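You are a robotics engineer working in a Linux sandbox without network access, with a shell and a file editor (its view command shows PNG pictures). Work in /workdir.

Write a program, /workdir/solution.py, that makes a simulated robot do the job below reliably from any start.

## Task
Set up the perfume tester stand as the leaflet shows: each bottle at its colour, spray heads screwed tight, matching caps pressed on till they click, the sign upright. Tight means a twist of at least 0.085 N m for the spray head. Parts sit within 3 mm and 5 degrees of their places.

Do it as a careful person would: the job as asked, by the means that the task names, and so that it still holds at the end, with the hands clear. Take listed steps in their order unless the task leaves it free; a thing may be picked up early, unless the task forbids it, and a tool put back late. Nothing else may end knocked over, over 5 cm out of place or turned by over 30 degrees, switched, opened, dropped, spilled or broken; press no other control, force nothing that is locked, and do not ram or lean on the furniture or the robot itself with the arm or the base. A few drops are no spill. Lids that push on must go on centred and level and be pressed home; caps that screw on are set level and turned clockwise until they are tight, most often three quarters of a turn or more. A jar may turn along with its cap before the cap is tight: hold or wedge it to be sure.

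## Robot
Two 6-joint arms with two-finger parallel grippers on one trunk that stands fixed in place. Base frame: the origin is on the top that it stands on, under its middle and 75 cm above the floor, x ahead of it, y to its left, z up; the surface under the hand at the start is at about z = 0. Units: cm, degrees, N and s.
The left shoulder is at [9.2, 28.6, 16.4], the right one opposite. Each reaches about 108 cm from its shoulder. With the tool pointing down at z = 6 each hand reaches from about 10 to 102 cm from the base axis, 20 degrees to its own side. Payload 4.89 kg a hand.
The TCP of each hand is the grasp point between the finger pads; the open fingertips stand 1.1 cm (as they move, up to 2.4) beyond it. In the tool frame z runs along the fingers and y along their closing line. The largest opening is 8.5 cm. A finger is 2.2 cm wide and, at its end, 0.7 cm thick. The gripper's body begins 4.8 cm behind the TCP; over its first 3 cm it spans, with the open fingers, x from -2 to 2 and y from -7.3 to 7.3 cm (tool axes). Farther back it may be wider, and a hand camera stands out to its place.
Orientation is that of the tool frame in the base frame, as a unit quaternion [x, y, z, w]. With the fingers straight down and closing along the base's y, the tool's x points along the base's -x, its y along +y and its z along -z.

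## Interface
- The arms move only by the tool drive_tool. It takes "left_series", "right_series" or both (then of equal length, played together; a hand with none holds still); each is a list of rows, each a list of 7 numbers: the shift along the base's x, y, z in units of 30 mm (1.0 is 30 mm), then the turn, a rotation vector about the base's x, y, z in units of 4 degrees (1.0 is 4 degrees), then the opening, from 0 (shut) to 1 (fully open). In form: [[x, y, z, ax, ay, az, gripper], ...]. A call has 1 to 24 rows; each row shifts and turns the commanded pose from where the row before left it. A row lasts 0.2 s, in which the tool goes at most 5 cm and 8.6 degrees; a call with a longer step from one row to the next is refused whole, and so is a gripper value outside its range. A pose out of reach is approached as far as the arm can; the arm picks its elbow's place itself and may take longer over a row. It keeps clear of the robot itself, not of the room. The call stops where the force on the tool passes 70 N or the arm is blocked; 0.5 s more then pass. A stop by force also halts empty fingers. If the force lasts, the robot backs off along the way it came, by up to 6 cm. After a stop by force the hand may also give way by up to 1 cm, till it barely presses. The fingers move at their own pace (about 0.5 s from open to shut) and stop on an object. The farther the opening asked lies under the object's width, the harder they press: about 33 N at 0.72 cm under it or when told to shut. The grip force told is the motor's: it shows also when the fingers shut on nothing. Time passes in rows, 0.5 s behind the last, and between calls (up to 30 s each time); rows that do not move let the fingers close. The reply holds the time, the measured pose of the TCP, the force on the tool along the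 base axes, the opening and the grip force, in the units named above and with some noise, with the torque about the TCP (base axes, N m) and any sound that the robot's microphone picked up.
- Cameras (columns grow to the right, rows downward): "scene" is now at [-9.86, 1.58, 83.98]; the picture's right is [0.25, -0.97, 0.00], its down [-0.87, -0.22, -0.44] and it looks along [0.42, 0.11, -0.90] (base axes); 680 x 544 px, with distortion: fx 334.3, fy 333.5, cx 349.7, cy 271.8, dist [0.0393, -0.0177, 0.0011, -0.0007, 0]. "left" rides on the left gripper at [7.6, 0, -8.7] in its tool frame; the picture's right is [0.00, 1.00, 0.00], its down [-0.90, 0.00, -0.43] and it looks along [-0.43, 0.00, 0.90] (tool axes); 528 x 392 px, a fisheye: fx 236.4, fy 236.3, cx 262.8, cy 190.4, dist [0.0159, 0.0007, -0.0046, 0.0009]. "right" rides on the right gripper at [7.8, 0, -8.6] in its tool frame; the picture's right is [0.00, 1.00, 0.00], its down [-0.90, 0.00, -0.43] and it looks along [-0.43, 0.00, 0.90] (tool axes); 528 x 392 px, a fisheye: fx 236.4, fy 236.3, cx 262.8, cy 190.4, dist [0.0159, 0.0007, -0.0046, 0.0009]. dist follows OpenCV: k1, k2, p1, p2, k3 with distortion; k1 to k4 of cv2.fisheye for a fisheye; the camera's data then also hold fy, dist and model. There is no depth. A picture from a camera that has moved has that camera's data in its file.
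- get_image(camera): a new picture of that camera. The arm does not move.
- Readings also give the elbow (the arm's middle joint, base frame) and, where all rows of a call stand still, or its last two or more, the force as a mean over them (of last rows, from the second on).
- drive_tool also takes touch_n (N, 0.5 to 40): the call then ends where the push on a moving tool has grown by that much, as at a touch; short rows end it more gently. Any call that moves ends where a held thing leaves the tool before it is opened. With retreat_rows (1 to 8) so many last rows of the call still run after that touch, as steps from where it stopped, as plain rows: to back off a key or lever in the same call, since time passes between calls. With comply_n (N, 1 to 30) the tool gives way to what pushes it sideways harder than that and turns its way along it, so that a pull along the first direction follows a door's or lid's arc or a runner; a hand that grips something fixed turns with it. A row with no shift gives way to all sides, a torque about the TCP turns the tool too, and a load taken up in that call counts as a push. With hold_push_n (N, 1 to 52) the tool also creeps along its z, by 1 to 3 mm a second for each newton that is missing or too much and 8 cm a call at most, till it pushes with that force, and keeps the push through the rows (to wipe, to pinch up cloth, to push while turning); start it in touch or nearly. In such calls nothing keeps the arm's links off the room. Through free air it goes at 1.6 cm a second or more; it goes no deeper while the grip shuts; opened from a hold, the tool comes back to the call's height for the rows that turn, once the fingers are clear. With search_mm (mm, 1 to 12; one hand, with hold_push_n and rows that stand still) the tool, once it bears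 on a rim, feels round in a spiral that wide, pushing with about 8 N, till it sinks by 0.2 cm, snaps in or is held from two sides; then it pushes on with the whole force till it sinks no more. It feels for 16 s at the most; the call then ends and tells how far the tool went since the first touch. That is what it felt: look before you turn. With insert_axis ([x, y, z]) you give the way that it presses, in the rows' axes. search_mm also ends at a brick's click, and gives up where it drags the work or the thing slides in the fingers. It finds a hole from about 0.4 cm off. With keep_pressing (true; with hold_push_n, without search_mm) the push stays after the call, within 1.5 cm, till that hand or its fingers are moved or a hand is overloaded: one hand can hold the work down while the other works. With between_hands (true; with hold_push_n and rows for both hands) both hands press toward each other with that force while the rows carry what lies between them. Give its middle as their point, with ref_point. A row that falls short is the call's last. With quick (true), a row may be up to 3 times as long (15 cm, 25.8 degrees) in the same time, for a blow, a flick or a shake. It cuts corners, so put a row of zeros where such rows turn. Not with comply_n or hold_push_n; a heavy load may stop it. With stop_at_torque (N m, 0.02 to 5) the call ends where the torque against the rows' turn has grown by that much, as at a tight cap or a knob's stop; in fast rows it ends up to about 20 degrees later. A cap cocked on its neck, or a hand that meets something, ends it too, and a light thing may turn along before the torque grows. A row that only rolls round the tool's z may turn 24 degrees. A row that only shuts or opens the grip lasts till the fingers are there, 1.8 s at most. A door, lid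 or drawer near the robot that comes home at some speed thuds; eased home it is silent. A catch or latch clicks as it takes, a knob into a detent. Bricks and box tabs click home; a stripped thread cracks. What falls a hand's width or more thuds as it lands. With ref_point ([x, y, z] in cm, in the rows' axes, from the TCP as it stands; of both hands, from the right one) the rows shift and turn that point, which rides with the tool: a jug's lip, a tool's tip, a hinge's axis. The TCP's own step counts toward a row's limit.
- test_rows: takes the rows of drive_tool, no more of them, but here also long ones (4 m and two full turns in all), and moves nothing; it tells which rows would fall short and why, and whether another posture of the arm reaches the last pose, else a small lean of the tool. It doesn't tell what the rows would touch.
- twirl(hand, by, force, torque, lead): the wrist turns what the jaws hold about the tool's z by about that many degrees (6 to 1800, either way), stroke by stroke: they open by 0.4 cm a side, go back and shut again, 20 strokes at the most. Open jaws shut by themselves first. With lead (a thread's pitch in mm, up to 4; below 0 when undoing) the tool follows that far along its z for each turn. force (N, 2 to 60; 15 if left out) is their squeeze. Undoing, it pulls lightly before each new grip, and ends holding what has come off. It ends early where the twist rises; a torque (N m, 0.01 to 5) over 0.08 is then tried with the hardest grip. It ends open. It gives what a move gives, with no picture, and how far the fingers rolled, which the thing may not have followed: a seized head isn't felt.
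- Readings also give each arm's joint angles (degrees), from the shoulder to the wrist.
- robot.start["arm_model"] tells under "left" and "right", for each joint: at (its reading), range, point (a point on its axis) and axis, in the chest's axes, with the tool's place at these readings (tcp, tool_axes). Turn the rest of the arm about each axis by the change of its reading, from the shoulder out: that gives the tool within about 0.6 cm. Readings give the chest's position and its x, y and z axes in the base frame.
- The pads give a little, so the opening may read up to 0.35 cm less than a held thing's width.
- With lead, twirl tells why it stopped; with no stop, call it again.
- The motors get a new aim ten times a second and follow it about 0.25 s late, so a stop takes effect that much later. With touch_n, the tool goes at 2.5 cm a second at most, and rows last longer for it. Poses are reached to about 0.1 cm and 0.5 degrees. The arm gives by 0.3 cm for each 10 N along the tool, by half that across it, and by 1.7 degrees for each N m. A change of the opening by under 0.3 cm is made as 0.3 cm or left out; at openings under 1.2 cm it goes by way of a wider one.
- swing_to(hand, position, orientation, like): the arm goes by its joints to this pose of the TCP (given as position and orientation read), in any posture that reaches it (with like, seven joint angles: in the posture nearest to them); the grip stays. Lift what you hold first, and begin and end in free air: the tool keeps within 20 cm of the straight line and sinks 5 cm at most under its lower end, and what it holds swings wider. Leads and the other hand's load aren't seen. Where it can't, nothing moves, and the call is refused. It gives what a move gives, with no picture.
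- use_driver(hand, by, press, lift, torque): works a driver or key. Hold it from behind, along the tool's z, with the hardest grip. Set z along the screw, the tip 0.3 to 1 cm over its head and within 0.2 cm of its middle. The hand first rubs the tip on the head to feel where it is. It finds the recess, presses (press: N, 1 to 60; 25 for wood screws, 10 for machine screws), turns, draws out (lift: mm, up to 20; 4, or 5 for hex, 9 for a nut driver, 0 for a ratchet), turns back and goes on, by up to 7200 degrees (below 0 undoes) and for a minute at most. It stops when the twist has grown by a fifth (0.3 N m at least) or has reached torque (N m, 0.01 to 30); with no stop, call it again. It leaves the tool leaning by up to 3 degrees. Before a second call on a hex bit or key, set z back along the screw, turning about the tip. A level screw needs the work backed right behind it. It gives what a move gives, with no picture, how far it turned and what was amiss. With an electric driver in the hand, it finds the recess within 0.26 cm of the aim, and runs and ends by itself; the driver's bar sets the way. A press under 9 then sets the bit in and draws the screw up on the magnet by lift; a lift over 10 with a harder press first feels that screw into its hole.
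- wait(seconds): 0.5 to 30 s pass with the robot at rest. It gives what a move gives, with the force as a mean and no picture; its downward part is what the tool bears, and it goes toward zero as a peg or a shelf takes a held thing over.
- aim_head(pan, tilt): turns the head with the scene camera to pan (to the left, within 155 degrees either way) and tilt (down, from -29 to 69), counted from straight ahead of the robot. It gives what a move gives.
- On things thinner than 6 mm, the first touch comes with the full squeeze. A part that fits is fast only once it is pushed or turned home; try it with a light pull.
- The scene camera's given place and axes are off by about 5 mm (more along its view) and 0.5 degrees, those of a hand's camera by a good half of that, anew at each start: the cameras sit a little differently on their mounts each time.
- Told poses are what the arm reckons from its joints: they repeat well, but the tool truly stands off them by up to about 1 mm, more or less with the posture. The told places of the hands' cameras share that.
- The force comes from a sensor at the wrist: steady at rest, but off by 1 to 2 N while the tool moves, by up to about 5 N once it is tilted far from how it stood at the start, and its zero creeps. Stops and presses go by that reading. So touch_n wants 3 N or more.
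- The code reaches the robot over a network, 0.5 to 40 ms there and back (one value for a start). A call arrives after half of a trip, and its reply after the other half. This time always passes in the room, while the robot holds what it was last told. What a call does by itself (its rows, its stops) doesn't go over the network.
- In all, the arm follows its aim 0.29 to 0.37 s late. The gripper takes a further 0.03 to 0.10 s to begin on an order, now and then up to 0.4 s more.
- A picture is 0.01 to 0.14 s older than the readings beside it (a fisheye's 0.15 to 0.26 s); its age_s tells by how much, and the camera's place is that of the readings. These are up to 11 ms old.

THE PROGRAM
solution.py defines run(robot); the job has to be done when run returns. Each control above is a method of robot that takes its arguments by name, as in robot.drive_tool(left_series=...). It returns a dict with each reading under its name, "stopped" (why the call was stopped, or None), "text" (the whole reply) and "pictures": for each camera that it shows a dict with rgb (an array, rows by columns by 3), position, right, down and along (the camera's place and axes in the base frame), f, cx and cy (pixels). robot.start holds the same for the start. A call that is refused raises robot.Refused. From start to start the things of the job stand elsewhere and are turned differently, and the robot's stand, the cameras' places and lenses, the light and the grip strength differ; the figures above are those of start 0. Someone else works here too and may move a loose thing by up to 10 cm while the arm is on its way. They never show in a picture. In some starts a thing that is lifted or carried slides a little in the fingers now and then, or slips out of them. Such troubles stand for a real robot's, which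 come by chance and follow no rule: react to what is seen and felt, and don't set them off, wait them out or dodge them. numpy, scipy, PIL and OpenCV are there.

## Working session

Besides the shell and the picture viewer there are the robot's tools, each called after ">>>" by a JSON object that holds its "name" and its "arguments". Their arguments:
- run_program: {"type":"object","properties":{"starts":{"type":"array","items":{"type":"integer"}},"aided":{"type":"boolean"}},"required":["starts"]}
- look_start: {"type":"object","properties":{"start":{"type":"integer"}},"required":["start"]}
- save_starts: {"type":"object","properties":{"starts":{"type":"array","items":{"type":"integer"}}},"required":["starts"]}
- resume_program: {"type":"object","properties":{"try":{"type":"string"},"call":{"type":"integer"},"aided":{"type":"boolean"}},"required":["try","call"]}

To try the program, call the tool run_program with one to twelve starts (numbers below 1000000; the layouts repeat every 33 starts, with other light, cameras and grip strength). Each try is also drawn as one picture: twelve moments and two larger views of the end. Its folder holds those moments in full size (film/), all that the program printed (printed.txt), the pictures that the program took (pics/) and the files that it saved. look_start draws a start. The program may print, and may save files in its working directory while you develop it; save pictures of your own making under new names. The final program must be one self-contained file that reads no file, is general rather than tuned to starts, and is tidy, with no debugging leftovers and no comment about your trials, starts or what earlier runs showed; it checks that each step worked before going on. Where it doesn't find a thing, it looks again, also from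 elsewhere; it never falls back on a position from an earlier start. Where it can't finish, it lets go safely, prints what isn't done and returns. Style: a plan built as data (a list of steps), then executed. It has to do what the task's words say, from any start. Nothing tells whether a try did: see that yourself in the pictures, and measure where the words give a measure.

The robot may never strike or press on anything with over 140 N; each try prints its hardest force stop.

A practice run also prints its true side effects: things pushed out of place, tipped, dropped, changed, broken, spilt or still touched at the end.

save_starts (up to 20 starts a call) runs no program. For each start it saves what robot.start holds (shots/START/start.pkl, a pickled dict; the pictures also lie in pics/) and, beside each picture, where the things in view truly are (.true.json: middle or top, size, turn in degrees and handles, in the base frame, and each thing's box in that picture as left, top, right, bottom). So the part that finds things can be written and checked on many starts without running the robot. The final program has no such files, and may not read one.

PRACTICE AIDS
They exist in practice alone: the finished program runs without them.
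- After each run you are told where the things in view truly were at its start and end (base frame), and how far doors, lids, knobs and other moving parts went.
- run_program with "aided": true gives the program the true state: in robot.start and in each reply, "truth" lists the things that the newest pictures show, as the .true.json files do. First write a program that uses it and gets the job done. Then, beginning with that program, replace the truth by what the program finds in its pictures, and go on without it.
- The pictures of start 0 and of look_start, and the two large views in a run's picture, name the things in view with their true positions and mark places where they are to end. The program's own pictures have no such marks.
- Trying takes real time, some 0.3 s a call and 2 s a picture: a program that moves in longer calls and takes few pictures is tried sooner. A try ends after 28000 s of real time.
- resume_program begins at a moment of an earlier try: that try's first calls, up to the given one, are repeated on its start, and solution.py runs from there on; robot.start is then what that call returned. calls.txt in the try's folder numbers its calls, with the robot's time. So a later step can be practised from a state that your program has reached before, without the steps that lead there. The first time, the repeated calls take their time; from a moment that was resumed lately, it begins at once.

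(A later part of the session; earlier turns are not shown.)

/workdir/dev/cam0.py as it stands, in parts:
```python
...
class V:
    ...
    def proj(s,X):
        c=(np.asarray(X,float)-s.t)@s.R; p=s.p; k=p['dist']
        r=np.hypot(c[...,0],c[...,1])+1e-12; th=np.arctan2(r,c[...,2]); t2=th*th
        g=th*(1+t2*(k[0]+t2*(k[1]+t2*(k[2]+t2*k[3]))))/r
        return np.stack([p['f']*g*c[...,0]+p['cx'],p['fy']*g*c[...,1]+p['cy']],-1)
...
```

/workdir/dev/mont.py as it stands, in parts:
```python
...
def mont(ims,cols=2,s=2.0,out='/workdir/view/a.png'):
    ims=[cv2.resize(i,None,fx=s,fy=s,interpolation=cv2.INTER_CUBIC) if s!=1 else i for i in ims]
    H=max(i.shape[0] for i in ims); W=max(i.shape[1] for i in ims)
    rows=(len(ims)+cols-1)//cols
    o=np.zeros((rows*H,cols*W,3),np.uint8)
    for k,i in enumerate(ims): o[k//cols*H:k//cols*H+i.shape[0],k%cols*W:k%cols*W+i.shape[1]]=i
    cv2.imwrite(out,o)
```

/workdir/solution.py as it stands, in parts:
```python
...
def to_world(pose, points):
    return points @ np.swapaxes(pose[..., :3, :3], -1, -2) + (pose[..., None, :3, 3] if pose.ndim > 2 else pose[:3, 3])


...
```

>>> {"name": "run_program", "arguments": {"starts": [39,40,42,43,44,50,54,61,62,65], "aided": true}}

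```text
start 39: the program ran to its end; ended at 36 s after 22 calls; force stops 0; side effects: none; picture: runs/011_start39/film.png
truly, at the start (base frame, cm): tester stand middle [32.4, -9.9, 1.8], turned 90.0 degrees; pink rose tester middle [26.3, 22.3, 4.6], turned -10.0 degrees; yellow lemon tester middle [29.0, 33.6, 4.6], turned 149.0 degrees; blue ocean tester middle [28.0, 13.2, 4.6], turned -90.0 degrees; green mint tester middle [28.0, 27.6, 4.6], turned -90.0 degrees; scent sign middle [40.5, 31.0, 8.3], turned -90.0 degrees; spray head middle [34.4, 43.1, 1.2], turned 149.0 degrees; pink tester cap middle [21.3, 27.6, 2.7], turned -90.0 degrees; spray head middle [34.8, 27.6, 5.0], turned -90.0 degrees; yellow tester cap middle [21.3, 10.5, 2.7], turned -27.0 degrees; spray head middle [34.8, 20.4, 5.0], turned -90.0 degrees; blue tester cap middle [24.7, 40.4, 2.3], turned -10.0 degrees; spray head middle [39.3, 18.6, 2.0], turned -35.0 degrees; green tester cap middle [21.3, 20.4, 2.7], turned -90.0 degrees; tester stand leaflet middle [55.3, 17.6, 13.3], turned -91.0 degrees; perfume bottle trigger middle [66.2, -13.8, 2.9], turned to -0.0 degrees (shut 0.0, open 16.0)
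truly, at the end (base frame, cm): tester stand middle [32.4, -9.9, 1.8], turned 90.0 degrees; pink rose tester middle [26.3, 22.3, 4.6], turned -10.0 degrees; yellow lemon tester middle [29.0, 33.6, 4.6], turned 149.0 degrees; blue ocean tester middle [28.0, 13.2, 4.6], turned -90.0 degrees; green mint tester middle [28.0, 27.6, 4.6], turned -90.0 degrees; scent sign middle [40.5, 31.0, 8.3], turned -90.0 degrees; spray head middle [34.4, 43.1, 1.2], turned 149.0 degrees; pink tester cap middle [21.3, 27.6, 2.7], turned -90.0 degrees; spray head middle [34.8, 27.6, 5.0], turned -90.0 degrees; yellow tester cap middle [21.3, 10.5, 2.7], turned -27.0 degrees; spray head middle [34.8, 20.4, 5.0], turned -90.0 degrees; blue tester cap middle [24.7, 40.4, 2.3], turned -10.0 degrees; spray head middle [39.3, 18.6, 2.0], turned -35.0 degrees; green tester cap middle [21.3, 20.4, 2.7], turned -90.0 degrees; tester stand leaflet middle [55.3, 17.6, 13.3], turned -91.0 degrees; perfume spray bottle middle [62.9, -20.7, 2.9], turned 173.0 degrees
truly, parts that move: perfume bottle trigger turns from 0 (shut) to 16 (open) degrees: -0 at the start, -0 to -0 on the way, -0 at the end

start 40: the program ran to its end; ended at 36 s after 22 calls; force stops 0; side effects: none; picture: runs/011_start40/film.png
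truly, at the start (base frame, cm): tester stand middle [29.0, -12.2, 1.8], turned -159.0 degrees; pink rose tester middle [26.7, 20.0, 4.6], turned -15.0 degrees; yellow lemon tester middle [29.2, 44.6, 1.8], turned -105.0 degrees; blue ocean tester middle [28.0, 13.2, 4.6], turned -90.0 degrees; green mint tester middle [27.3, 31.6, 4.6], turned -105.0 degrees; scent sign middle [40.5, 31.0, 8.3], turned -90.0 degrees; spray head middle [43.5, 46.0, 1.2], turned 16.0 degrees; pink tester cap middle [21.3, 27.6, 2.7], turned -90.0 degrees; spray head middle [34.8, 27.6, 5.0], turned -90.0 degrees; yellow tester cap middle [21.3, 13.2, 2.7], turned -90.0 degrees; spray head middle [34.8, 20.4, 5.0], turned -90.0 degrees; blue tester cap middle [21.3, 34.8, 2.7], turned -90.0 degrees; spray head middle [38.0, 14.8, 2.0], turned 11.0 degrees; green tester cap middle [21.3, 20.4, 2.7], turned -90.0 degrees; perfume bottle trigger middle [66.2, -13.8, 2.9], turned to -0.0 degrees (shut 0.0, open 16.0); perfume spray bottle middle [62.9, -20.7, 2.9], turned 173.0 degrees
truly, at the end (base frame, cm): tester stand middle [29.0, -12.2, 1.8], turned -159.0 degrees; pink rose tester middle [26.7, 20.0, 4.6], turned -15.0 degrees; yellow lemon tester middle [29.2, 44.6, 1.8], turned -105.0 degrees; blue ocean tester middle [28.0, 13.2, 4.6], turned -90.0 degrees; green mint tester middle [27.3, 31.6, 4.6], turned -105.0 degrees; scent sign middle [40.5, 31.0, 8.3], turned -90.0 degrees; spray head middle [43.5, 46.0, 1.2], turned 16.0 degrees; pink tester cap middle [21.3, 27.6, 2.7], turned -90.0 degrees; spray head middle [34.8, 27.6, 5.0], turned -90.0 degrees; yellow tester cap middle [21.3, 13.2, 2.7], turned -90.0 degrees; spray head middle [34.8, 20.4, 5.0], turned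 -90.0 degrees; blue tester cap middle [21.3, 34.8, 2.7], turned -90.0 degrees; spray head middle [38.0, 14.8, 2.0], turned 11.0 degrees; green tester cap middle [21.3, 20.4, 2.7], turned -90.0 degrees; tester stand leaflet middle [55.6, 16.3, 13.3], turned -92.0 degrees; perfume spray bottle middle [62.9, -20.7, 2.9], turned 173.0 degrees
truly, parts that move: perfume bottle trigger turns from 0 (shut) to 16 (open) degrees: -0 at the start, -0 to -0 on the way, -0 at the end

start 42: the program ran to its end; ended at 35 s after 22 calls; force stops 0; side effects: none; picture: runs/011_start42/film.png
truly, at the start (base frame, cm): tester stand middle [28.5, -13.3, 1.8], turned -163.0 degrees; pink rose tester middle [28.0, 20.4, 4.6], turned -90.0 degrees; yellow lemon tester middle [27.2, 33.3, 4.6], turned -173.0 degrees; blue ocean tester middle [29.1, 13.9, 4.6], turned -47.0 degrees; green mint tester middle [28.0, 27.6, 4.6], turned -90.0 degrees; scent sign middle [40.5, 31.0, 8.3], turned -90.0 degrees; spray head middle [37.8, 35.9, 2.0], turned -2.0 degrees; pink tester cap middle [21.6, 26.1, 2.7], turned 72.0 degrees; spray head middle [38.5, 25.4, 2.0], turned -175.0 degrees; yellow tester cap middle [18.9, 11.7, 2.7], turned -62.0 degrees; spray head middle [34.8, 20.4, 5.0], turned -90.0 degrees; blue tester cap middle [21.3, 34.8, 2.7], turned -90.0 degrees; spray head middle [34.9, 7.9, 1.2], turned 72.0 degrees; green tester cap middle [21.3, 20.4, 2.7], turned -90.0 degrees; tester stand leaflet middle [55.2, 20.7, 13.3], turned -90.0 degrees; perfume bottle trigger middle [66.2, -13.8, 2.9], turned to -0.0 degrees (shut 0.0, open 16.0)
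truly, at the end (base frame, cm): tester stand middle [28.5, -13.3, 1.8], turned -163.0 degrees; pink rose tester middle [28.0, 20.4, 4.6], turned -90.0 degrees; yellow lemon tester middle [27.2, 33.3, 4.6], turned -173.0 degrees; blue ocean tester middle [29.1, 13.9, 4.6], turned -47.0 degrees; green mint tester middle [28.0, 27.6, 4.6], turned -90.0 degrees; scent sign middle [40.5, 31.0, 8.3], turned -90.0 degrees; spray head middle [37.8, 35.9, 2.0], turned -2.0 degrees; pink tester cap middle [21.6, 26.1, 2.7], turned 72.0 degrees; spray head middle [38.5, 25.4, 2.0], turned -175.0 degrees; yellow tester cap middle [18.9, 11.7, 2.7], turned -62.0 degrees; spray head middle [34.8, 20.4, 5.0], turned -90.0 degrees; blue tester cap middle [21.3, 34.8, 2.7], turned -90.0 degrees; spray head middle [34.9, 7.9, 1.2], turned 72.0 degrees; green tester cap middle [21.3, 20.4, 2.7], turned -90.0 degrees; perfume spray bottle middle [62.9, -20.7, 2.9], turned 173.0 degrees; tester parts board middle [30.5, 24.0, 2.9], turned -90.0 degrees
truly, parts that move: perfume bottle trigger turns from 0 (shut) to 16 (open) degrees: -0 at the start, -0 to -0 on the way, -0 at the end

start 43: the program ran to its end; ended at 37 s after 22 calls; force stops 0; side effects: none; picture: runs/011_start43/film.png
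truly, at the start (base frame, cm): tester stand middle [28.9, -6.9, 1.8], turned -82.0 degrees; pink rose tester middle [29.8, 22.0, 4.6], turned 5.0 degrees; yellow lemon tester middle [29.6, 45.0, 1.8], turned 16.0 degrees; blue ocean tester middle [28.0, 13.2, 4.6], turned -90.0 degrees; green mint tester middle [28.0, 27.6, 4.6], turned -90.0 degrees; scent sign middle [40.5, 31.0, 8.3], turned -90.0 degrees; spray head middle [38.1, 44.0, 1.2], turned 10.0 degrees; pink tester cap middle [21.3, 27.6, 2.7], turned -90.0 degrees; spray head middle [34.8, 27.6, 5.0], turned -90.0 degrees; yellow tester cap middle [21.3, 13.2, 2.7], turned -90.0 degrees; spray head middle [37.2, 19.3, 2.0], turned 171.0 degrees; blue tester cap middle [24.7, 42.1, 1.6], turned -173.0 degrees; spray head middle [32.4, 14.2, 2.0], turned -9.0 degrees; green tester cap middle [24.6, 21.3, 2.7], turned 167.0 degrees; tester stand leaflet middle [55.1, 16.6, 13.3], turned -92.0 degrees; perfume bottle trigger middle [66.2, -13.8, 2.9], turned to -0.0 degrees (shut 0.0, open 16.0)
truly, at the end (base frame, cm): tester stand middle [28.9, -6.9, 1.8], turned -82.0 degrees; pink rose tester middle [29.8, 22.0, 4.6], turned 5.0 degrees; yellow lemon tester middle [29.6, 45.0, 1.8], turned 16.0 degrees; blue ocean tester middle [28.0, 13.2, 4.6], turned -90.0 degrees; green mint tester middle [28.0, 27.6, 4.6], turned -90.0 degrees; scent sign middle [40.5, 31.0, 8.3], turned -90.0 degrees; spray head middle [38.1, 44.0, 1.2], turned 10.0 degrees; pink tester cap middle [21.3, 27.6, 2.7], turned -90.0 degrees; spray head middle [34.8, 27.6, 5.0], turned -90.0 degrees; yellow tester cap middle [21.3, 13.2, 2.7], turned -90.0 degrees; blue tester cap middle [24.7, 42.1, 1.6], turned -173.0 degrees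; spray head middle [32.4, 14.2, 2.0], turned -9.0 degrees; green tester cap middle [24.6, 21.3, 2.7], turned 167.0 degrees; tester stand leaflet middle [55.1, 16.6, 13.3], turned -92.0 degrees; tester parts board middle [30.5, 24.0, 2.9], turned -90.0 degrees; perfume spray bottle middle [62.9, -20.7, 2.9], turned 173.0 degrees
truly, parts that move: perfume bottle trigger turns from 0 (shut) to 16 (open) degrees: -0 at the start, -0 to -0 on the way, -0 at the end

start 44: the program ran to its end; ended at 36 s after 22 calls; force stops 0; side effects: none; picture: runs/011_start44/film.png
truly, at the start (base frame, cm): tester stand middle [29.8, -13.9, 1.8], turned 5.0 degrees; pink rose tester middle [28.0, 20.4, 4.6], turned -90.0 degrees; yellow lemon tester middle [28.0, 34.8, 4.6], turned -90.0 degrees; blue ocean tester middle [27.8, 7.7, 3.8], turned -90.0 degrees; green mint tester middle [28.0, 27.6, 4.6], turned -90.0 degrees; scent sign middle [40.5, 31.0, 8.3], turned -90.0 degrees; spray head middle [34.8, 34.8, 5.0], turned -90.0 degrees; pink tester cap middle [21.3, 27.6, 2.7], turned -90.0 degrees; spray head middle [37.5, 28.0, 2.0], turned -175.0 degrees; yellow tester cap middle [21.3, 13.2, 2.7], turned -90.0 degrees; spray head middle [37.6, 20.9, 2.0], turned 158.0 degrees; blue tester cap middle [21.3, 34.8, 2.7], turned -90.0 degrees; spray head middle [37.6, 6.4, 1.1], turned -144.0 degrees; green tester cap middle [21.3, 20.4, 2.7], turned -90.0 degrees; tester stand leaflet middle [55.9, 18.9, 13.3], turned -90.0 degrees; folded sweatshirt middle [87.4, 28.6, 13.8], turned -101.0 degrees
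truly, at the end (base frame, cm): tester stand middle [29.8, -13.9, 1.8], turned 5.0 degrees; pink rose tester middle [28.0, 20.4, 4.6], turned -90.0 degrees; yellow lemon tester middle [28.0, 34.8, 4.6], turned -90.0 degrees; blue ocean tester middle [27.8, 7.7, 3.8], turned -90.0 degrees; green mint tester middle [28.0, 27.6, 4.6], turned -90.0 degrees; scent sign middle [40.5, 31.0, 8.3], turned -90.0 degrees; spray head middle [34.8, 34.8, 5.0], turned -90.0 degrees; pink tester cap middle [21.3, 27.6, 2.7], turned -90.0 degrees; yellow tester cap middle [21.3, 13.2, 2.7], turned -90.0 degrees; spray head middle [37.6, 20.9, 2.0], turned 158.0 degrees; blue tester cap middle [21.3, 34.8, 2.7], turned -90.0 degrees; spray head middle [37.6, 6.4, 1.1], turned -144.0 degrees; green tester cap middle [21.3, 20.4, 2.7], turned -90.0 degrees; perfume spray bottle middle [62.9, -20.7, 2.9], turned 173.0 degrees; tester stand leaflet middle [55.9, 18.9, 13.3], turned -90.0 degrees; bagged beige trousers middle [35.2, -47.3, 2.9], turned -103.0 degrees
truly, parts that move: perfume bottle trigger turns from 0 (shut) to 16 (open) degrees: -0 at the start, -0 to -0 on the way, -0 at the end

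start 50: the program ran to its end; ended at 36 s after 22 calls; force stops 0; side effects: none; picture: runs/011_start50/film.png
truly, at the start (base frame, cm): tester stand middle [31.7, -8.1, 1.8], turned -52.0 degrees; pink rose tester middle [28.0, 20.4, 4.6], turned -90.0 degrees; yellow lemon tester middle [28.3, 44.6, 1.8], turned -169.0 degrees; blue ocean tester middle [28.0, 11.5, 4.6], turned 159.0 degrees; green mint tester middle [25.6, 27.2, 4.6], turned -25.0 degrees; scent sign middle [40.5, 31.0, 8.3], turned -90.0 degrees; spray head middle [36.0, 40.3, 1.2], turned -149.0 degrees; pink tester cap middle [21.7, 34.0, 2.7], turned 6.0 degrees; spray head middle [36.5, 30.6, 5.0], turned 146.0 degrees; yellow tester cap middle [19.1, 13.6, 2.7], turned -1.0 degrees; spray head middle [34.8, 20.4, 5.0], turned -90.0 degrees; blue tester cap middle [21.2, 43.0, 1.6], turned 163.0 degrees; spray head middle [37.5, 13.6, 2.0], turned -176.0 degrees; green tester cap middle [21.3, 20.4, 2.7], turned -90.0 degrees; tester stand leaflet middle [56.0, 15.0, 13.3], turned -90.0 degrees; perfume bottle trigger middle [66.2, -13.8, 2.9], turned to -0.0 degrees (shut 0.0, open 16.0)
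truly, at the end (base frame, cm): tester stand middle [31.7, -8.1, 1.8], turned -52.0 degrees; pink rose tester middle [28.0, 20.4, 4.6], turned -90.0 degrees; yellow lemon tester middle [28.3, 44.6, 1.8], turned -169.0 degrees; blue ocean tester middle [28.0, 11.5, 4.6], turned 159.0 degrees; green mint tester middle [25.6, 27.2, 4.6], turned -25.0 degrees; scent sign middle [40.5, 31.0, 8.3], turned -90.0 degrees; spray head middle [36.0, 40.3, 1.2], turned -149.0 degrees; pink tester cap middle [21.7, 34.0, 2.7], turned 6.0 degrees; spray head middle [36.5, 30.6, 5.0], turned 146.0 degrees; yellow tester cap middle [19.1, 13.6, 2.7], turned -1.0 degrees; spray head middle [34.8, 20.4, 5.0], turned -90.0 degrees; blue tester cap middle [21.2, 43.0, 1.6], turned 163.0 degrees; green tester cap middle [21.3, 20.4, 2.7], turned -90.0 degrees; tester stand leaflet middle [56.0, 15.0, 13.3], turned -90.0 degrees; tester parts board middle [30.5, 24.0, 2.9], turned -90.0 degrees; perfume spray bottle middle [62.9, -20.7, 2.9], turned 173.0 degrees
truly, parts that move: perfume bottle trigger turns from 0 (shut) to 16 (open) degrees: -0 at the start, -0 to -0 on the way, -0 at the end

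start 54: the program ran to its end; ended at 35 s after 22 calls; force stops 0; side effects: none; picture: runs/011_start54/film.png
truly, at the start (base frame, cm): tester stand middle [29.5, -11.6, 1.8], turned -93.0 degrees; pink rose tester middle [28.0, 20.4, 4.6], turned -90.0 degrees; yellow lemon tester middle [28.0, 34.8, 4.6], turned -90.0 degrees; blue ocean tester middle [28.0, 13.2, 4.6], turned -90.0 degrees; green mint tester middle [28.0, 27.6, 4.6], turned -90.0 degrees; scent sign middle [40.5, 31.0, 8.3], turned -90.0 degrees; spray head middle [30.3, 43.3, 1.2], turned -66.0 degrees; pink tester cap middle [21.3, 27.6, 2.7], turned -90.0 degrees; spray head middle [38.1, 30.5, 2.0], turned -15.0 degrees; yellow tester cap middle [21.3, 13.2, 2.7], turned -90.0 degrees; spray head middle [31.8, 18.2, 2.0], turned 11.0 degrees; blue tester cap middle [22.3, 33.9, 2.7], turned -2.0 degrees; spray head middle [38.8, 14.0, 2.0], turned 139.0 degrees; green tester cap middle [22.9, 18.5, 2.7], turned -104.0 degrees; tester stand leaflet middle [56.2, 17.8, 13.3], turned -91.0 degrees; perfume bottle trigger middle [66.2, -13.8, 2.9], turned to -0.0 degrees (shut 0.0, open 16.0)
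truly, at the end (base frame, cm): tester stand middle [29.5, -11.6, 1.8], turned -93.0 degrees; pink rose tester middle [28.0, 20.4, 4.6], turned -90.0 degrees; yellow lemon tester middle [28.0, 34.8, 4.6], turned -90.0 degrees; blue ocean tester middle [28.0, 13.2, 4.6], turned -90.0 degrees; green mint tester middle [28.0, 27.6, 4.6], turned -90.0 degrees; scent sign middle [40.5, 31.0, 8.3], turned -90.0 degrees; spray head middle [30.3, 43.3, 1.2], turned -66.0 degrees; pink tester cap middle [21.3, 27.6, 2.7], turned -90.0 degrees; spray head middle [38.1, 30.5, 2.0], turned -15.0 degrees; yellow tester cap middle [21.3, 13.2, 2.7], turned -90.0 degrees; spray head middle [31.8, 18.2, 2.0], turned 11.0 degrees; blue tester cap middle [22.3, 33.9, 2.7], turned -2.0 degrees; spray head middle [38.8, 14.0, 2.0], turned 139.0 degrees; green tester cap middle [22.9, 18.5, 2.7], turned -104.0 degrees; perfume spray bottle middle [62.9, -20.7, 2.9], turned 173.0 degrees; tester stand leaflet middle [56.2, 17.8, 13.3], turned -91.0 degrees
truly, parts that move: perfume bottle trigger turns from 0 (shut) to 16 (open) degrees: -0 at the start, -0 to -0 on the way, -0 at the end

start 61: the program ran to its end; ended at 36 s after 22 calls; force stops 0; side effects: none; picture: runs/011_start61/film.png
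truly, at the start (base frame, cm): tester stand middle [30.0, -7.8, 1.8], turned 61.0 degrees; pink rose tester middle [28.0, 20.4, 4.6], turned -90.0 degrees; yellow lemon tester middle [30.0, 41.2, 4.1], turned -116.0 degrees; blue ocean tester middle [29.9, 11.2, 4.6], turned -28.0 degrees; green mint tester middle [27.2, 33.2, 4.6], turned -134.0 degrees; scent sign middle [40.5, 31.0, 8.3], turned -90.0 degrees; spray head middle [38.1, 42.7, 1.2], turned 37.0 degrees; pink tester cap middle [21.3, 27.6, 2.7], turned -90.0 degrees; spray head middle [34.8, 27.6, 5.0], turned -90.0 degrees; yellow tester cap middle [22.4, 15.1, 2.7], turned 23.0 degrees; spray head middle [31.7, 22.2, 2.0], turned 10.0 degrees; blue tester cap middle [21.7, 42.5, 1.6], turned 177.0 degrees; spray head middle [36.9, 10.3, 1.2], turned -2.0 degrees; green tester cap middle [21.3, 20.4, 2.7], turned -90.0 degrees; tester stand leaflet middle [55.6, 14.9, 13.3], turned -88.0 degrees; perfume bottle trigger middle [66.2, -13.8, 2.9], turned to -0.0 degrees (shut 0.0, open 16.0)
truly, at the end (base frame, cm): tester stand middle [30.0, -7.8, 1.8], turned 61.0 degrees; pink rose tester middle [28.0, 20.4, 4.6], turned -90.0 degrees; yellow lemon tester middle [30.0, 41.2, 4.1], turned -116.0 degrees; blue ocean tester middle [29.9, 11.2, 4.6], turned -28.0 degrees; green mint tester middle [27.2, 33.2, 4.6], turned -134.0 degrees; scent sign middle [40.5, 31.0, 8.3], turned -90.0 degrees; spray head middle [38.1, 42.7, 1.2], turned 37.0 degrees; pink tester cap middle [21.3, 27.6, 2.7], turned -90.0 degrees; spray head middle [34.8, 27.6, 5.0], turned -90.0 degrees; yellow tester cap middle [22.4, 15.1, 2.7], turned 23.0 degrees; spray head middle [31.7, 22.2, 2.0], turned 10.0 degrees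; blue tester cap middle [21.7, 42.5, 1.6], turned 177.0 degrees; spray head middle [36.9, 10.3, 1.2], turned -2.0 degrees; green tester cap middle [21.3, 20.4, 2.7], turned -90.0 degrees; tester stand leaflet middle [55.6, 14.9, 13.3], turned -88.0 degrees; tester parts board middle [30.5, 24.0, 2.9], turned -90.0 degrees
truly, parts that move: perfume bottle trigger turns from 0 (shut) to 16 (open) degrees: -0 at the start, -0 to -0 on the way, -0 at the end

start 62: the program ran to its end; ended at 37 s after 22 calls; force stops 0; side effects: none; picture: runs/011_start62/film.png
truly, at the start (base frame, cm): tester stand middle [26.4, -10.9, 1.8], turned -159.0 degrees; pink rose tester middle [28.0, 20.4, 4.6], turned -90.0 degrees; yellow lemon tester middle [25.9, 41.2, 4.1], turned -54.0 degrees; blue ocean tester middle [28.0, 13.2, 4.6], turned -90.0 degrees; green mint tester middle [28.0, 27.6, 4.6], turned -90.0 degrees; scent sign middle [40.5, 31.0, 8.3], turned -90.0 degrees; spray head middle [34.8, 34.8, 5.0], turned -90.0 degrees; pink tester cap middle [22.8, 28.4, 2.7], turned 89.0 degrees; spray head middle [34.8, 27.6, 5.0], turned -90.0 degrees; yellow tester cap middle [21.5, 10.2, 2.7], turned -71.0 degrees; spray head middle [34.8, 20.4, 5.0], turned -90.0 degrees; blue tester cap middle [21.3, 34.8, 2.7], turned -90.0 degrees; spray head middle [31.2, 5.5, 1.2], turned 45.0 degrees; green tester cap middle [21.3, 20.4, 2.7], turned -90.0 degrees; perfume bottle trigger middle [66.2, -13.8, 2.9], turned to -0.0 degrees (shut 0.0, open 16.0); perfume spray bottle middle [62.9, -20.7, 2.9], turned 173.0 degrees
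truly, at the end (base frame, cm): tester stand middle [26.4, -10.9, 1.8], turned -159.0 degrees; pink rose tester middle [28.0, 20.4, 4.6], turned -90.0 degrees; yellow lemon tester middle [25.9, 41.2, 4.1], turned -54.0 degrees; blue ocean tester middle [28.0, 13.2, 4.6], turned -90.0 degrees; green mint tester middle [28.0, 27.6, 4.6], turned -90.0 degrees; scent sign middle [40.5, 31.0, 8.3], turned -90.0 degrees; spray head middle [34.8, 34.8, 5.0], turned -90.0 degrees; pink tester cap middle [22.8, 28.4, 2.7], turned 89.0 degrees; spray head middle [34.8, 27.6, 5.0], turned -90.0 degrees; yellow tester cap middle [21.5, 10.2, 2.7], turned -71.0 degrees; spray head middle [34.8, 20.4, 5.0], turned -90.0 degrees; blue tester cap middle [21.3, 34.8, 2.7], turned -90.0 degrees; spray head middle [31.2, 5.5, 1.2], turned 45.0 degrees; green tester cap middle [21.3, 20.4, 2.7], turned -90.0 degrees; tester stand leaflet middle [54.7, 16.0, 13.3], turned -91.0 degrees; tester parts board middle [30.5, 24.0, 2.9], turned -90.0 degrees
truly, parts that move: perfume bottle trigger turns from 0 (shut) to 16 (open) degrees: -0 at the start, -0 to -0 on the way, -0 at the end

start 65: the program ran to its end; ended at 36 s after 22 calls; force stops 0; side effects: none; picture: runs/011_start65/film.png
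truly, at the start (base frame, cm): tester stand middle [25.7, -9.1, 1.8], turned 132.0 degrees; pink rose tester middle [28.0, 20.4, 4.6], turned -90.0 degrees; yellow lemon tester middle [31.9, 41.2, 4.1], turned -38.0 degrees; blue ocean tester middle [29.1, 14.3, 4.6], turned -72.0 degrees; green mint tester middle [28.1, 33.2, 4.6], turned -178.0 degrees; scent sign middle [40.5, 31.0, 8.3], turned -90.0 degrees; spray head middle [37.6, 37.8, 2.7], turned -172.0 degrees; pink tester cap middle [21.3, 27.6, 2.7], turned -90.0 degrees; spray head middle [34.8, 27.6, 5.0], turned -90.0 degrees; yellow tester cap middle [21.3, 13.2, 2.7], turned -90.0 degrees; spray head middle [37.8, 21.1, 2.0], turned 161.0 degrees; blue tester cap middle [22.1, 37.8, 2.7], turned 102.0 degrees; spray head middle [38.5, 13.9, 2.0], turned 142.0 degrees; green tester cap middle [21.3, 20.4, 2.7], turned -90.0 degrees; tester stand leaflet middle [55.3, 14.7, 13.3], turned -87.0 degrees; perfume bottle trigger middle [66.2, -13.8, 2.9], turned to -0.0 degrees (shut 0.0, open 16.0)
truly, at the end (base frame, cm): tester stand middle [25.7, -9.1, 1.8], turned 132.0 degrees; pink rose tester middle [28.0, 20.4, 4.6], turned -90.0 degrees; yellow lemon tester middle [31.9, 41.2, 4.1], turned -38.0 degrees; blue ocean tester middle [29.1, 14.3, 4.6], turned -72.0 degrees; green mint tester middle [28.1, 33.2, 4.6], turned -178.0 degrees; scent sign middle [40.5, 31.0, 8.3], turned -90.0 degrees; spray head middle [37.6, 37.8, 2.7], turned -172.0 degrees; pink tester cap middle [21.3, 27.6, 2.7], turned -90.0 degrees; spray head middle [34.8, 27.6, 5.0], turned -90.0 degrees; yellow tester cap middle [21.3, 13.2, 2.7], turned -90.0 degrees; spray head middle [37.8, 21.1, 2.0], turned 161.0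 degrees; blue tester cap middle [22.1, 37.8, 2.7], turned 102.0 degrees; spray head middle [38.5, 13.9, 2.0], turned 142.0 degrees; green tester cap middle [21.3, 20.4, 2.7], turned -90.0 degrees; tester stand leaflet middle [55.3, 14.7, 13.3], turned -87.0 degrees; tester parts board middle [30.5, 24.0, 2.9], turned -90.0 degrees
truly, parts that move: perfume bottle trigger turns from 0 (shut) to 16 (open) degrees: -0 at the start, -0 to -0 on the way, -0 at the end
```

```bash
cd /workdir; ls -la --time-style=full-iso runs/011*/log.pkl | cut -c 40-; cat runs/011*/printed.txt
```

```text
1-01 13:12:29.894538358 +0000 runs/011_start39/log.pkl
1-01 13:12:27.858538283 +0000 runs/011_start40/log.pkl
1-01 13:12:28.180877642 +0000 runs/011_start42/log.pkl
1-01 13:12:29.710538351 +0000 runs/011_start43/log.pkl
1-01 13:11:59.418537244 +0000 runs/011_start44/log.pkl
1-01 13:11:59.010537229 +0000 runs/011_start50/log.pkl
1-01 13:12:57.920112449 +0000 runs/011_start54/log.pkl
1-01 13:12:55.462539292 +0000 runs/011_start61/log.pkl
1-01 13:11:59.850537259 +0000 runs/011_start62/log.pkl
1-01 13:11:56.226537127 +0000 runs/011_start65/log.pkl
```

```bash
cd /workdir; cat > dev/data.py <<'E'
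import sys,pickle,glob,re; sys.path.insert(0,'/workdir/dev')
import numpy as np
from scipy.spatial.transform import Rotation as Rot
RUNS=sorted(glob.glob('/workdir/runs/010_*')+glob.glob('/workdir/runs/011_*'))
H={'bottle':7.6,'cap':3.8,'head':7.6,'sign':15,'stand':3.6}
def kind_of(n):
    if n=='tester stand': return 'stand',None
    if n=='scent sign': return 'sign',None
    if n=='spray head': return 'head',None
    if n=='tester parts board': return 'board',None
    if n=='tester stand leaflet': return 'leaflet',None
    if n.endswith('tester cap'): return 'cap',n.split()[0]
    if n.endswith(' tester'): return 'bottle',n.split()[0]
    return None,None
def true_pose(t):
    k,c=kind_of(t['name']); P=np.eye(4); ce=np.array(t['centre'],float)
    if k in H:
        P[:3,:3]=Rot.from_euler('ZX',[t['yaw'],t['tilt']],degrees=True).as_matrix(); P[:3,3]=ce-P[:3,2]*H[k]/2
    else:
        P[:3,:3]=Rot.from_euler('Z',t['yaw']+90,degrees=True).as_matrix(); P[:3,3]=ce*[1,1,0]
    return P
def truths(lists):
    out={}
    for L in lists:
        for t in L or []:
            k,c=kind_of(t['name'])
            if k: out[(k,c,tuple(np.round(t['centre'],0)) if k=='head' else 0)]=(k,c,true_pose(t))
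    return list(out.values())
def load(r): return pickle.load(open(r+'/log.pkl','rb'))
E
cat > /tmp/a.py <<'E'
import sys; sys.path.insert(0,'/workdir/dev')
from data import *; from mont import *
ims=[]; Hs=np.zeros((180,64))
for r in RUNS:
    st,L=load(r); im=L[5][4]['rgb']; ims.append(im[20:260,:,::-1])
mont(ims[:12],3,1.2)
E
python3 /tmp/a.py
```

```text
(no output)
```

View /workdir/view/a.png

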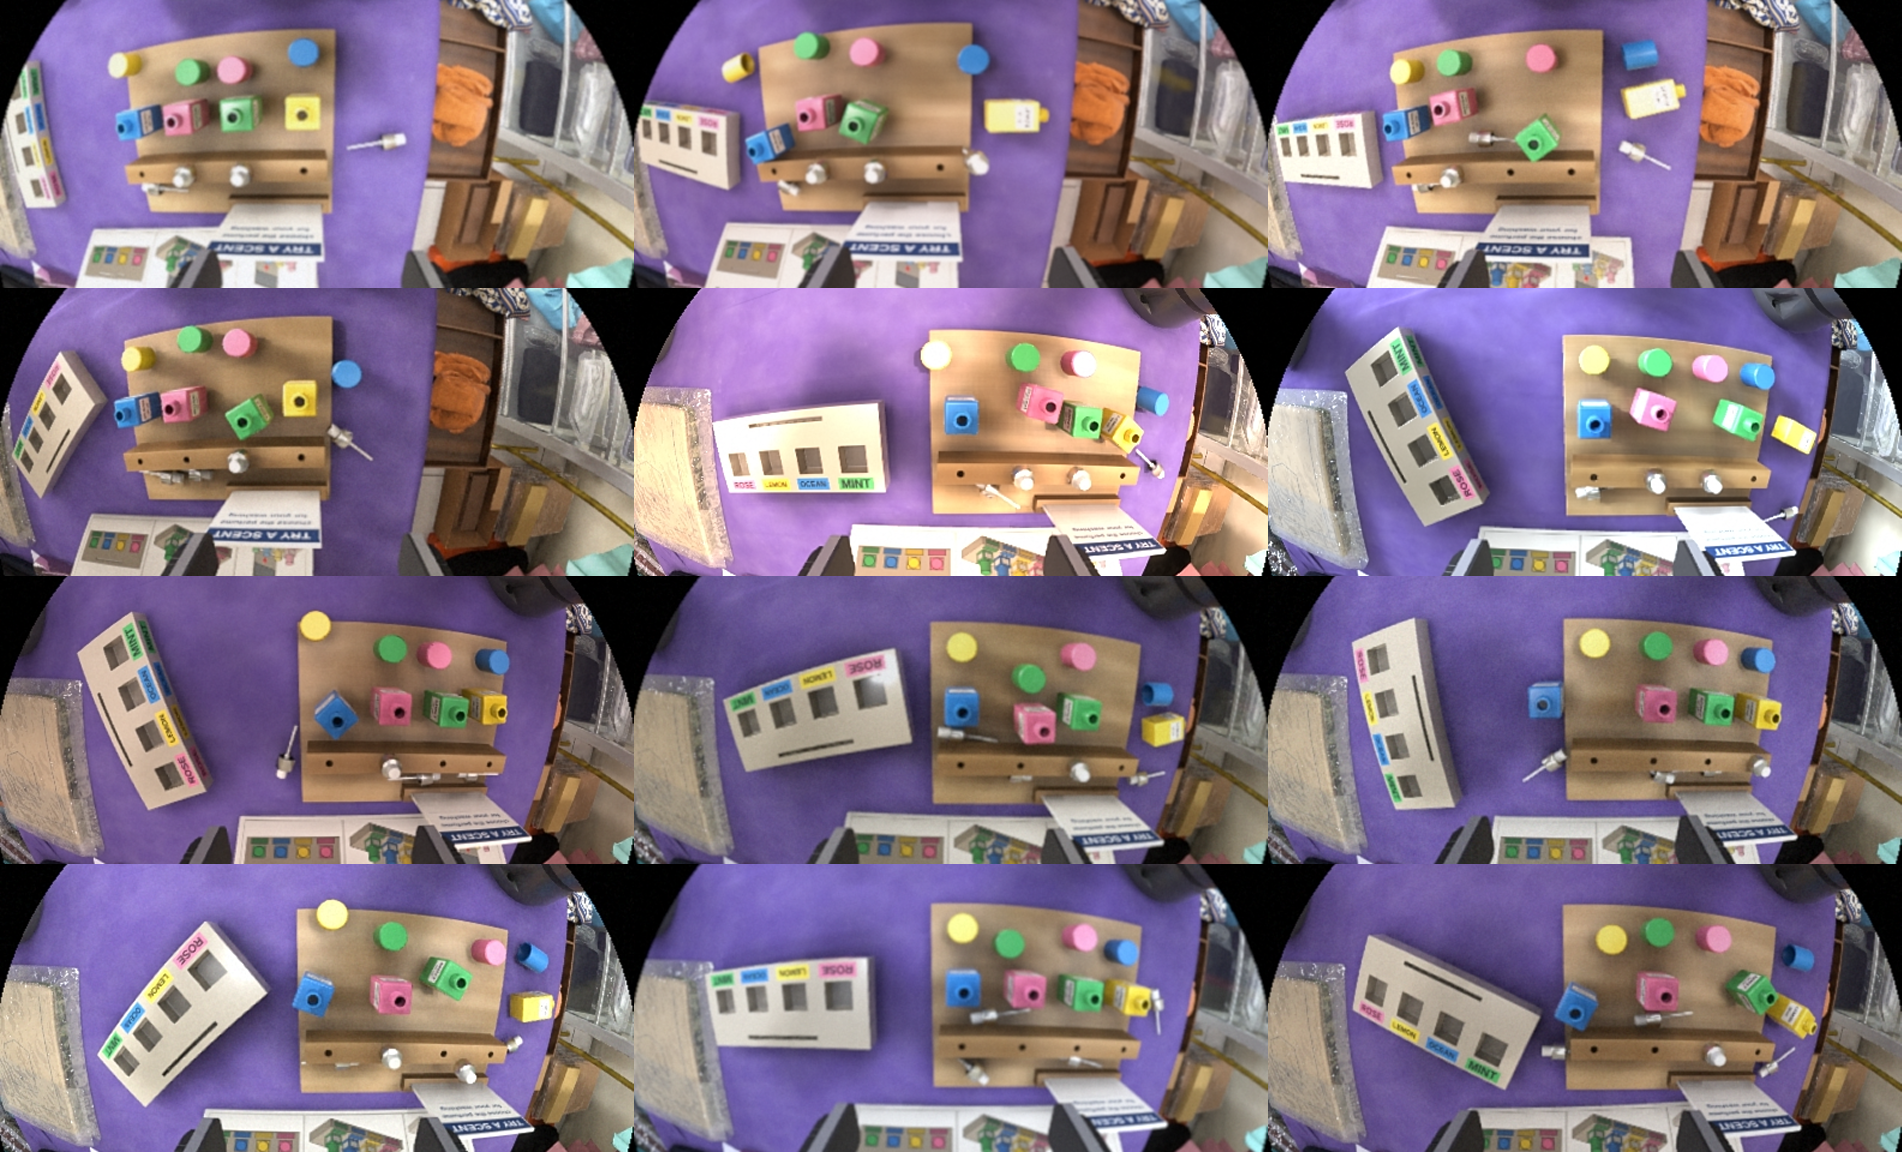

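```bash
cd /workdir; cat > /tmp/a.py <<'E'
import sys; sys.path.insert(0,'/workdir/dev'); sys.path.insert(0,'/workdir')
from data import *; from cam0 import V; import cv2
from solution import to_world
np.set_printoptions(linewidth=200,suppress=True)
for r in RUNS:
    st,L=load(r); T=truths([l[5] for l in L]); S={}
    for l in L[:7]:
        v=V(l[4]); im=cv2.GaussianBlur(v.rgb,(0,0),0.8); hsv=cv2.cvtColor(im.astype(np.float32)/255,cv2.COLOR_RGB2HSV)
        def add(n,P):
            uv=np.round(v.proj(P)).astype(int); ok=(uv[:,1]>3)&(uv[:,1]<225)&(np.hypot(uv[:,0]-263,uv[:,1]-190)<235)
            S.setdefault(n,[]).extend(hsv[uv[ok,1],uv[ok,0]])
        for k,c,P in T:
            if k=='cap' and P[2,2]>0.9: add(c,to_world(P,np.array([[0,0,3.8]])))
            if k=='stand': add('stand',to_world(P,np.array([[x,2.4,3.6] for x in range(-11,12,2)])))
        add('wood',np.array([[24.7,y,0.8] for y in (17,24,31)]+[[34.8,y,5.8] for y in (17,24)])); add('cloth',np.array([[14,y,0] for y in range(-20,25,3)]))
    s=r[-2:]
    for n in ('pink','yellow','blue','green','wood','cloth','stand'):
        if S.get(n):
            a=np.array(S[n]); h=np.percentile(a[:,0],[15,85]); q=np.percentile(a[:,1],[15,85])*100
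            s+=f" {n[:2]} {h[0]:3.0f}-{h[1]:3.0f}/{q[0]:2.0f}-{q[1]:2.0f}/{np.median(a[:,2])*100:3.0f}"
        else: s+=' '*20
    print(s)
E
python3 /tmp/a.py
```

```text
33 pi 303-327/10-22/ 98 ye  52- 62/ 7-59/100 bl 198-206/41-54/ 99 gr 130-135/34-51/ 87 wo  29- 46/24-43/ 80 cl 155-260/ 9-41/ 83 st  38- 60/ 0- 9/ 99
34 pi 328-336/27-31/ 96                     bl 206-210/52-64/ 90 gr 129-129/40-45/ 87 wo  26- 29/35-46/ 80 cl 263-265/39-43/ 75 st  28- 43/10-21/ 99
35 pi 323-338/13-31/ 97 ye  55- 60/15-60/100                     gr 126-130/35-44/ 91 wo  28- 31/34-47/ 75 cl 262-264/37-42/ 81 st  32- 55/ 2-17/ 98
36 pi 334-340/28-32/ 98 ye  54- 57/28-58/ 99 bl 206-209/52-61/ 93 gr 125-129/41-49/ 88 wo  30- 33/41-50/ 68 cl 263-265/37-41/ 71 st  32- 35/16-23/ 83
39 pi   0-333/ 0-20/100 ye   0- 60/ 0-65/100 bl 183-199/31-46/ 99 gr 111-119/19-45/100 wo  25- 48/29-50/ 98 cl 275-278/34-38/ 92 st   0- 60/ 0-16/100
40 pi 300-305/19-21/100 ye  54- 60/16-40/100 bl 202-206/60-69/100 gr 140-145/41-53/100 wo  31-132/25-41/ 72 cl 251-252/42-45/ 89 st  41- 46/ 8-12/ 80
42 pi 342-345/42-48/ 92 ye  45- 50/51-78/ 95 bl 211-212/58-64/ 78 gr 127-129/39-48/ 75 wo  25- 33/37-49/ 58 cl 264-267/40-43/ 55 st  25- 28/17-21/ 88
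43 pi 338-342/36-43/ 88 ye  52- 58/47-72/ 93                     gr 131-133/46-53/ 74 wo  31- 76/36-48/ 57 cl 257-259/40-44/ 60 st  38- 41/11-16/ 79
44 pi 330-339/30-41/ 92 ye  51- 60/41-70/ 95 bl 209-211/58-63/ 89 gr 134-136/44-54/ 84 wo  30-100/30-43/ 62 cl 254-256/40-45/ 67 st  37- 42/ 7-12/ 89
50 pi 319-342/22-44/100 ye  54- 60/25-69/100                     gr 134-139/40-51/ 97 wo  31-107/28-44/ 72 cl 255-256/40-43/ 81 st   0- 60/ 0-14/100
54 pi 320-334/28-40/ 97 ye  54- 62/38-68/100 bl 207-212/59-66/ 97 gr 139-140/45-51/ 85 wo  30-133/24-41/ 65 cl 252-253/43-46/ 75 st  37- 46/ 2- 8/ 88
61 pi 334-340/34-43/ 87 ye  51- 58/46-68/ 89                     gr 132-134/42-52/ 76 wo  29- 33/35-46/ 56 cl 257-259/41-45/ 61 st  33- 38/10-15/ 81
62 pi 327-337/26-37/ 99 ye  55- 61/24-58/100 bl 209-210/58-64/ 96 gr 132-133/41-49/ 92 wo  29- 96/33-45/ 69 cl 129-260/25-43/ 74 st  34- 39/ 9-14/ 96
65 pi 335-338/37-43/ 93 ye  50- 56/48-74/ 94 bl 211-212/59-67/ 82 gr 135-137/45-53/ 78 wo  29- 33/32-44/ 57 cl 254-257/ 9-46/ 62 st  33- 36/ 8-12/ 84
```

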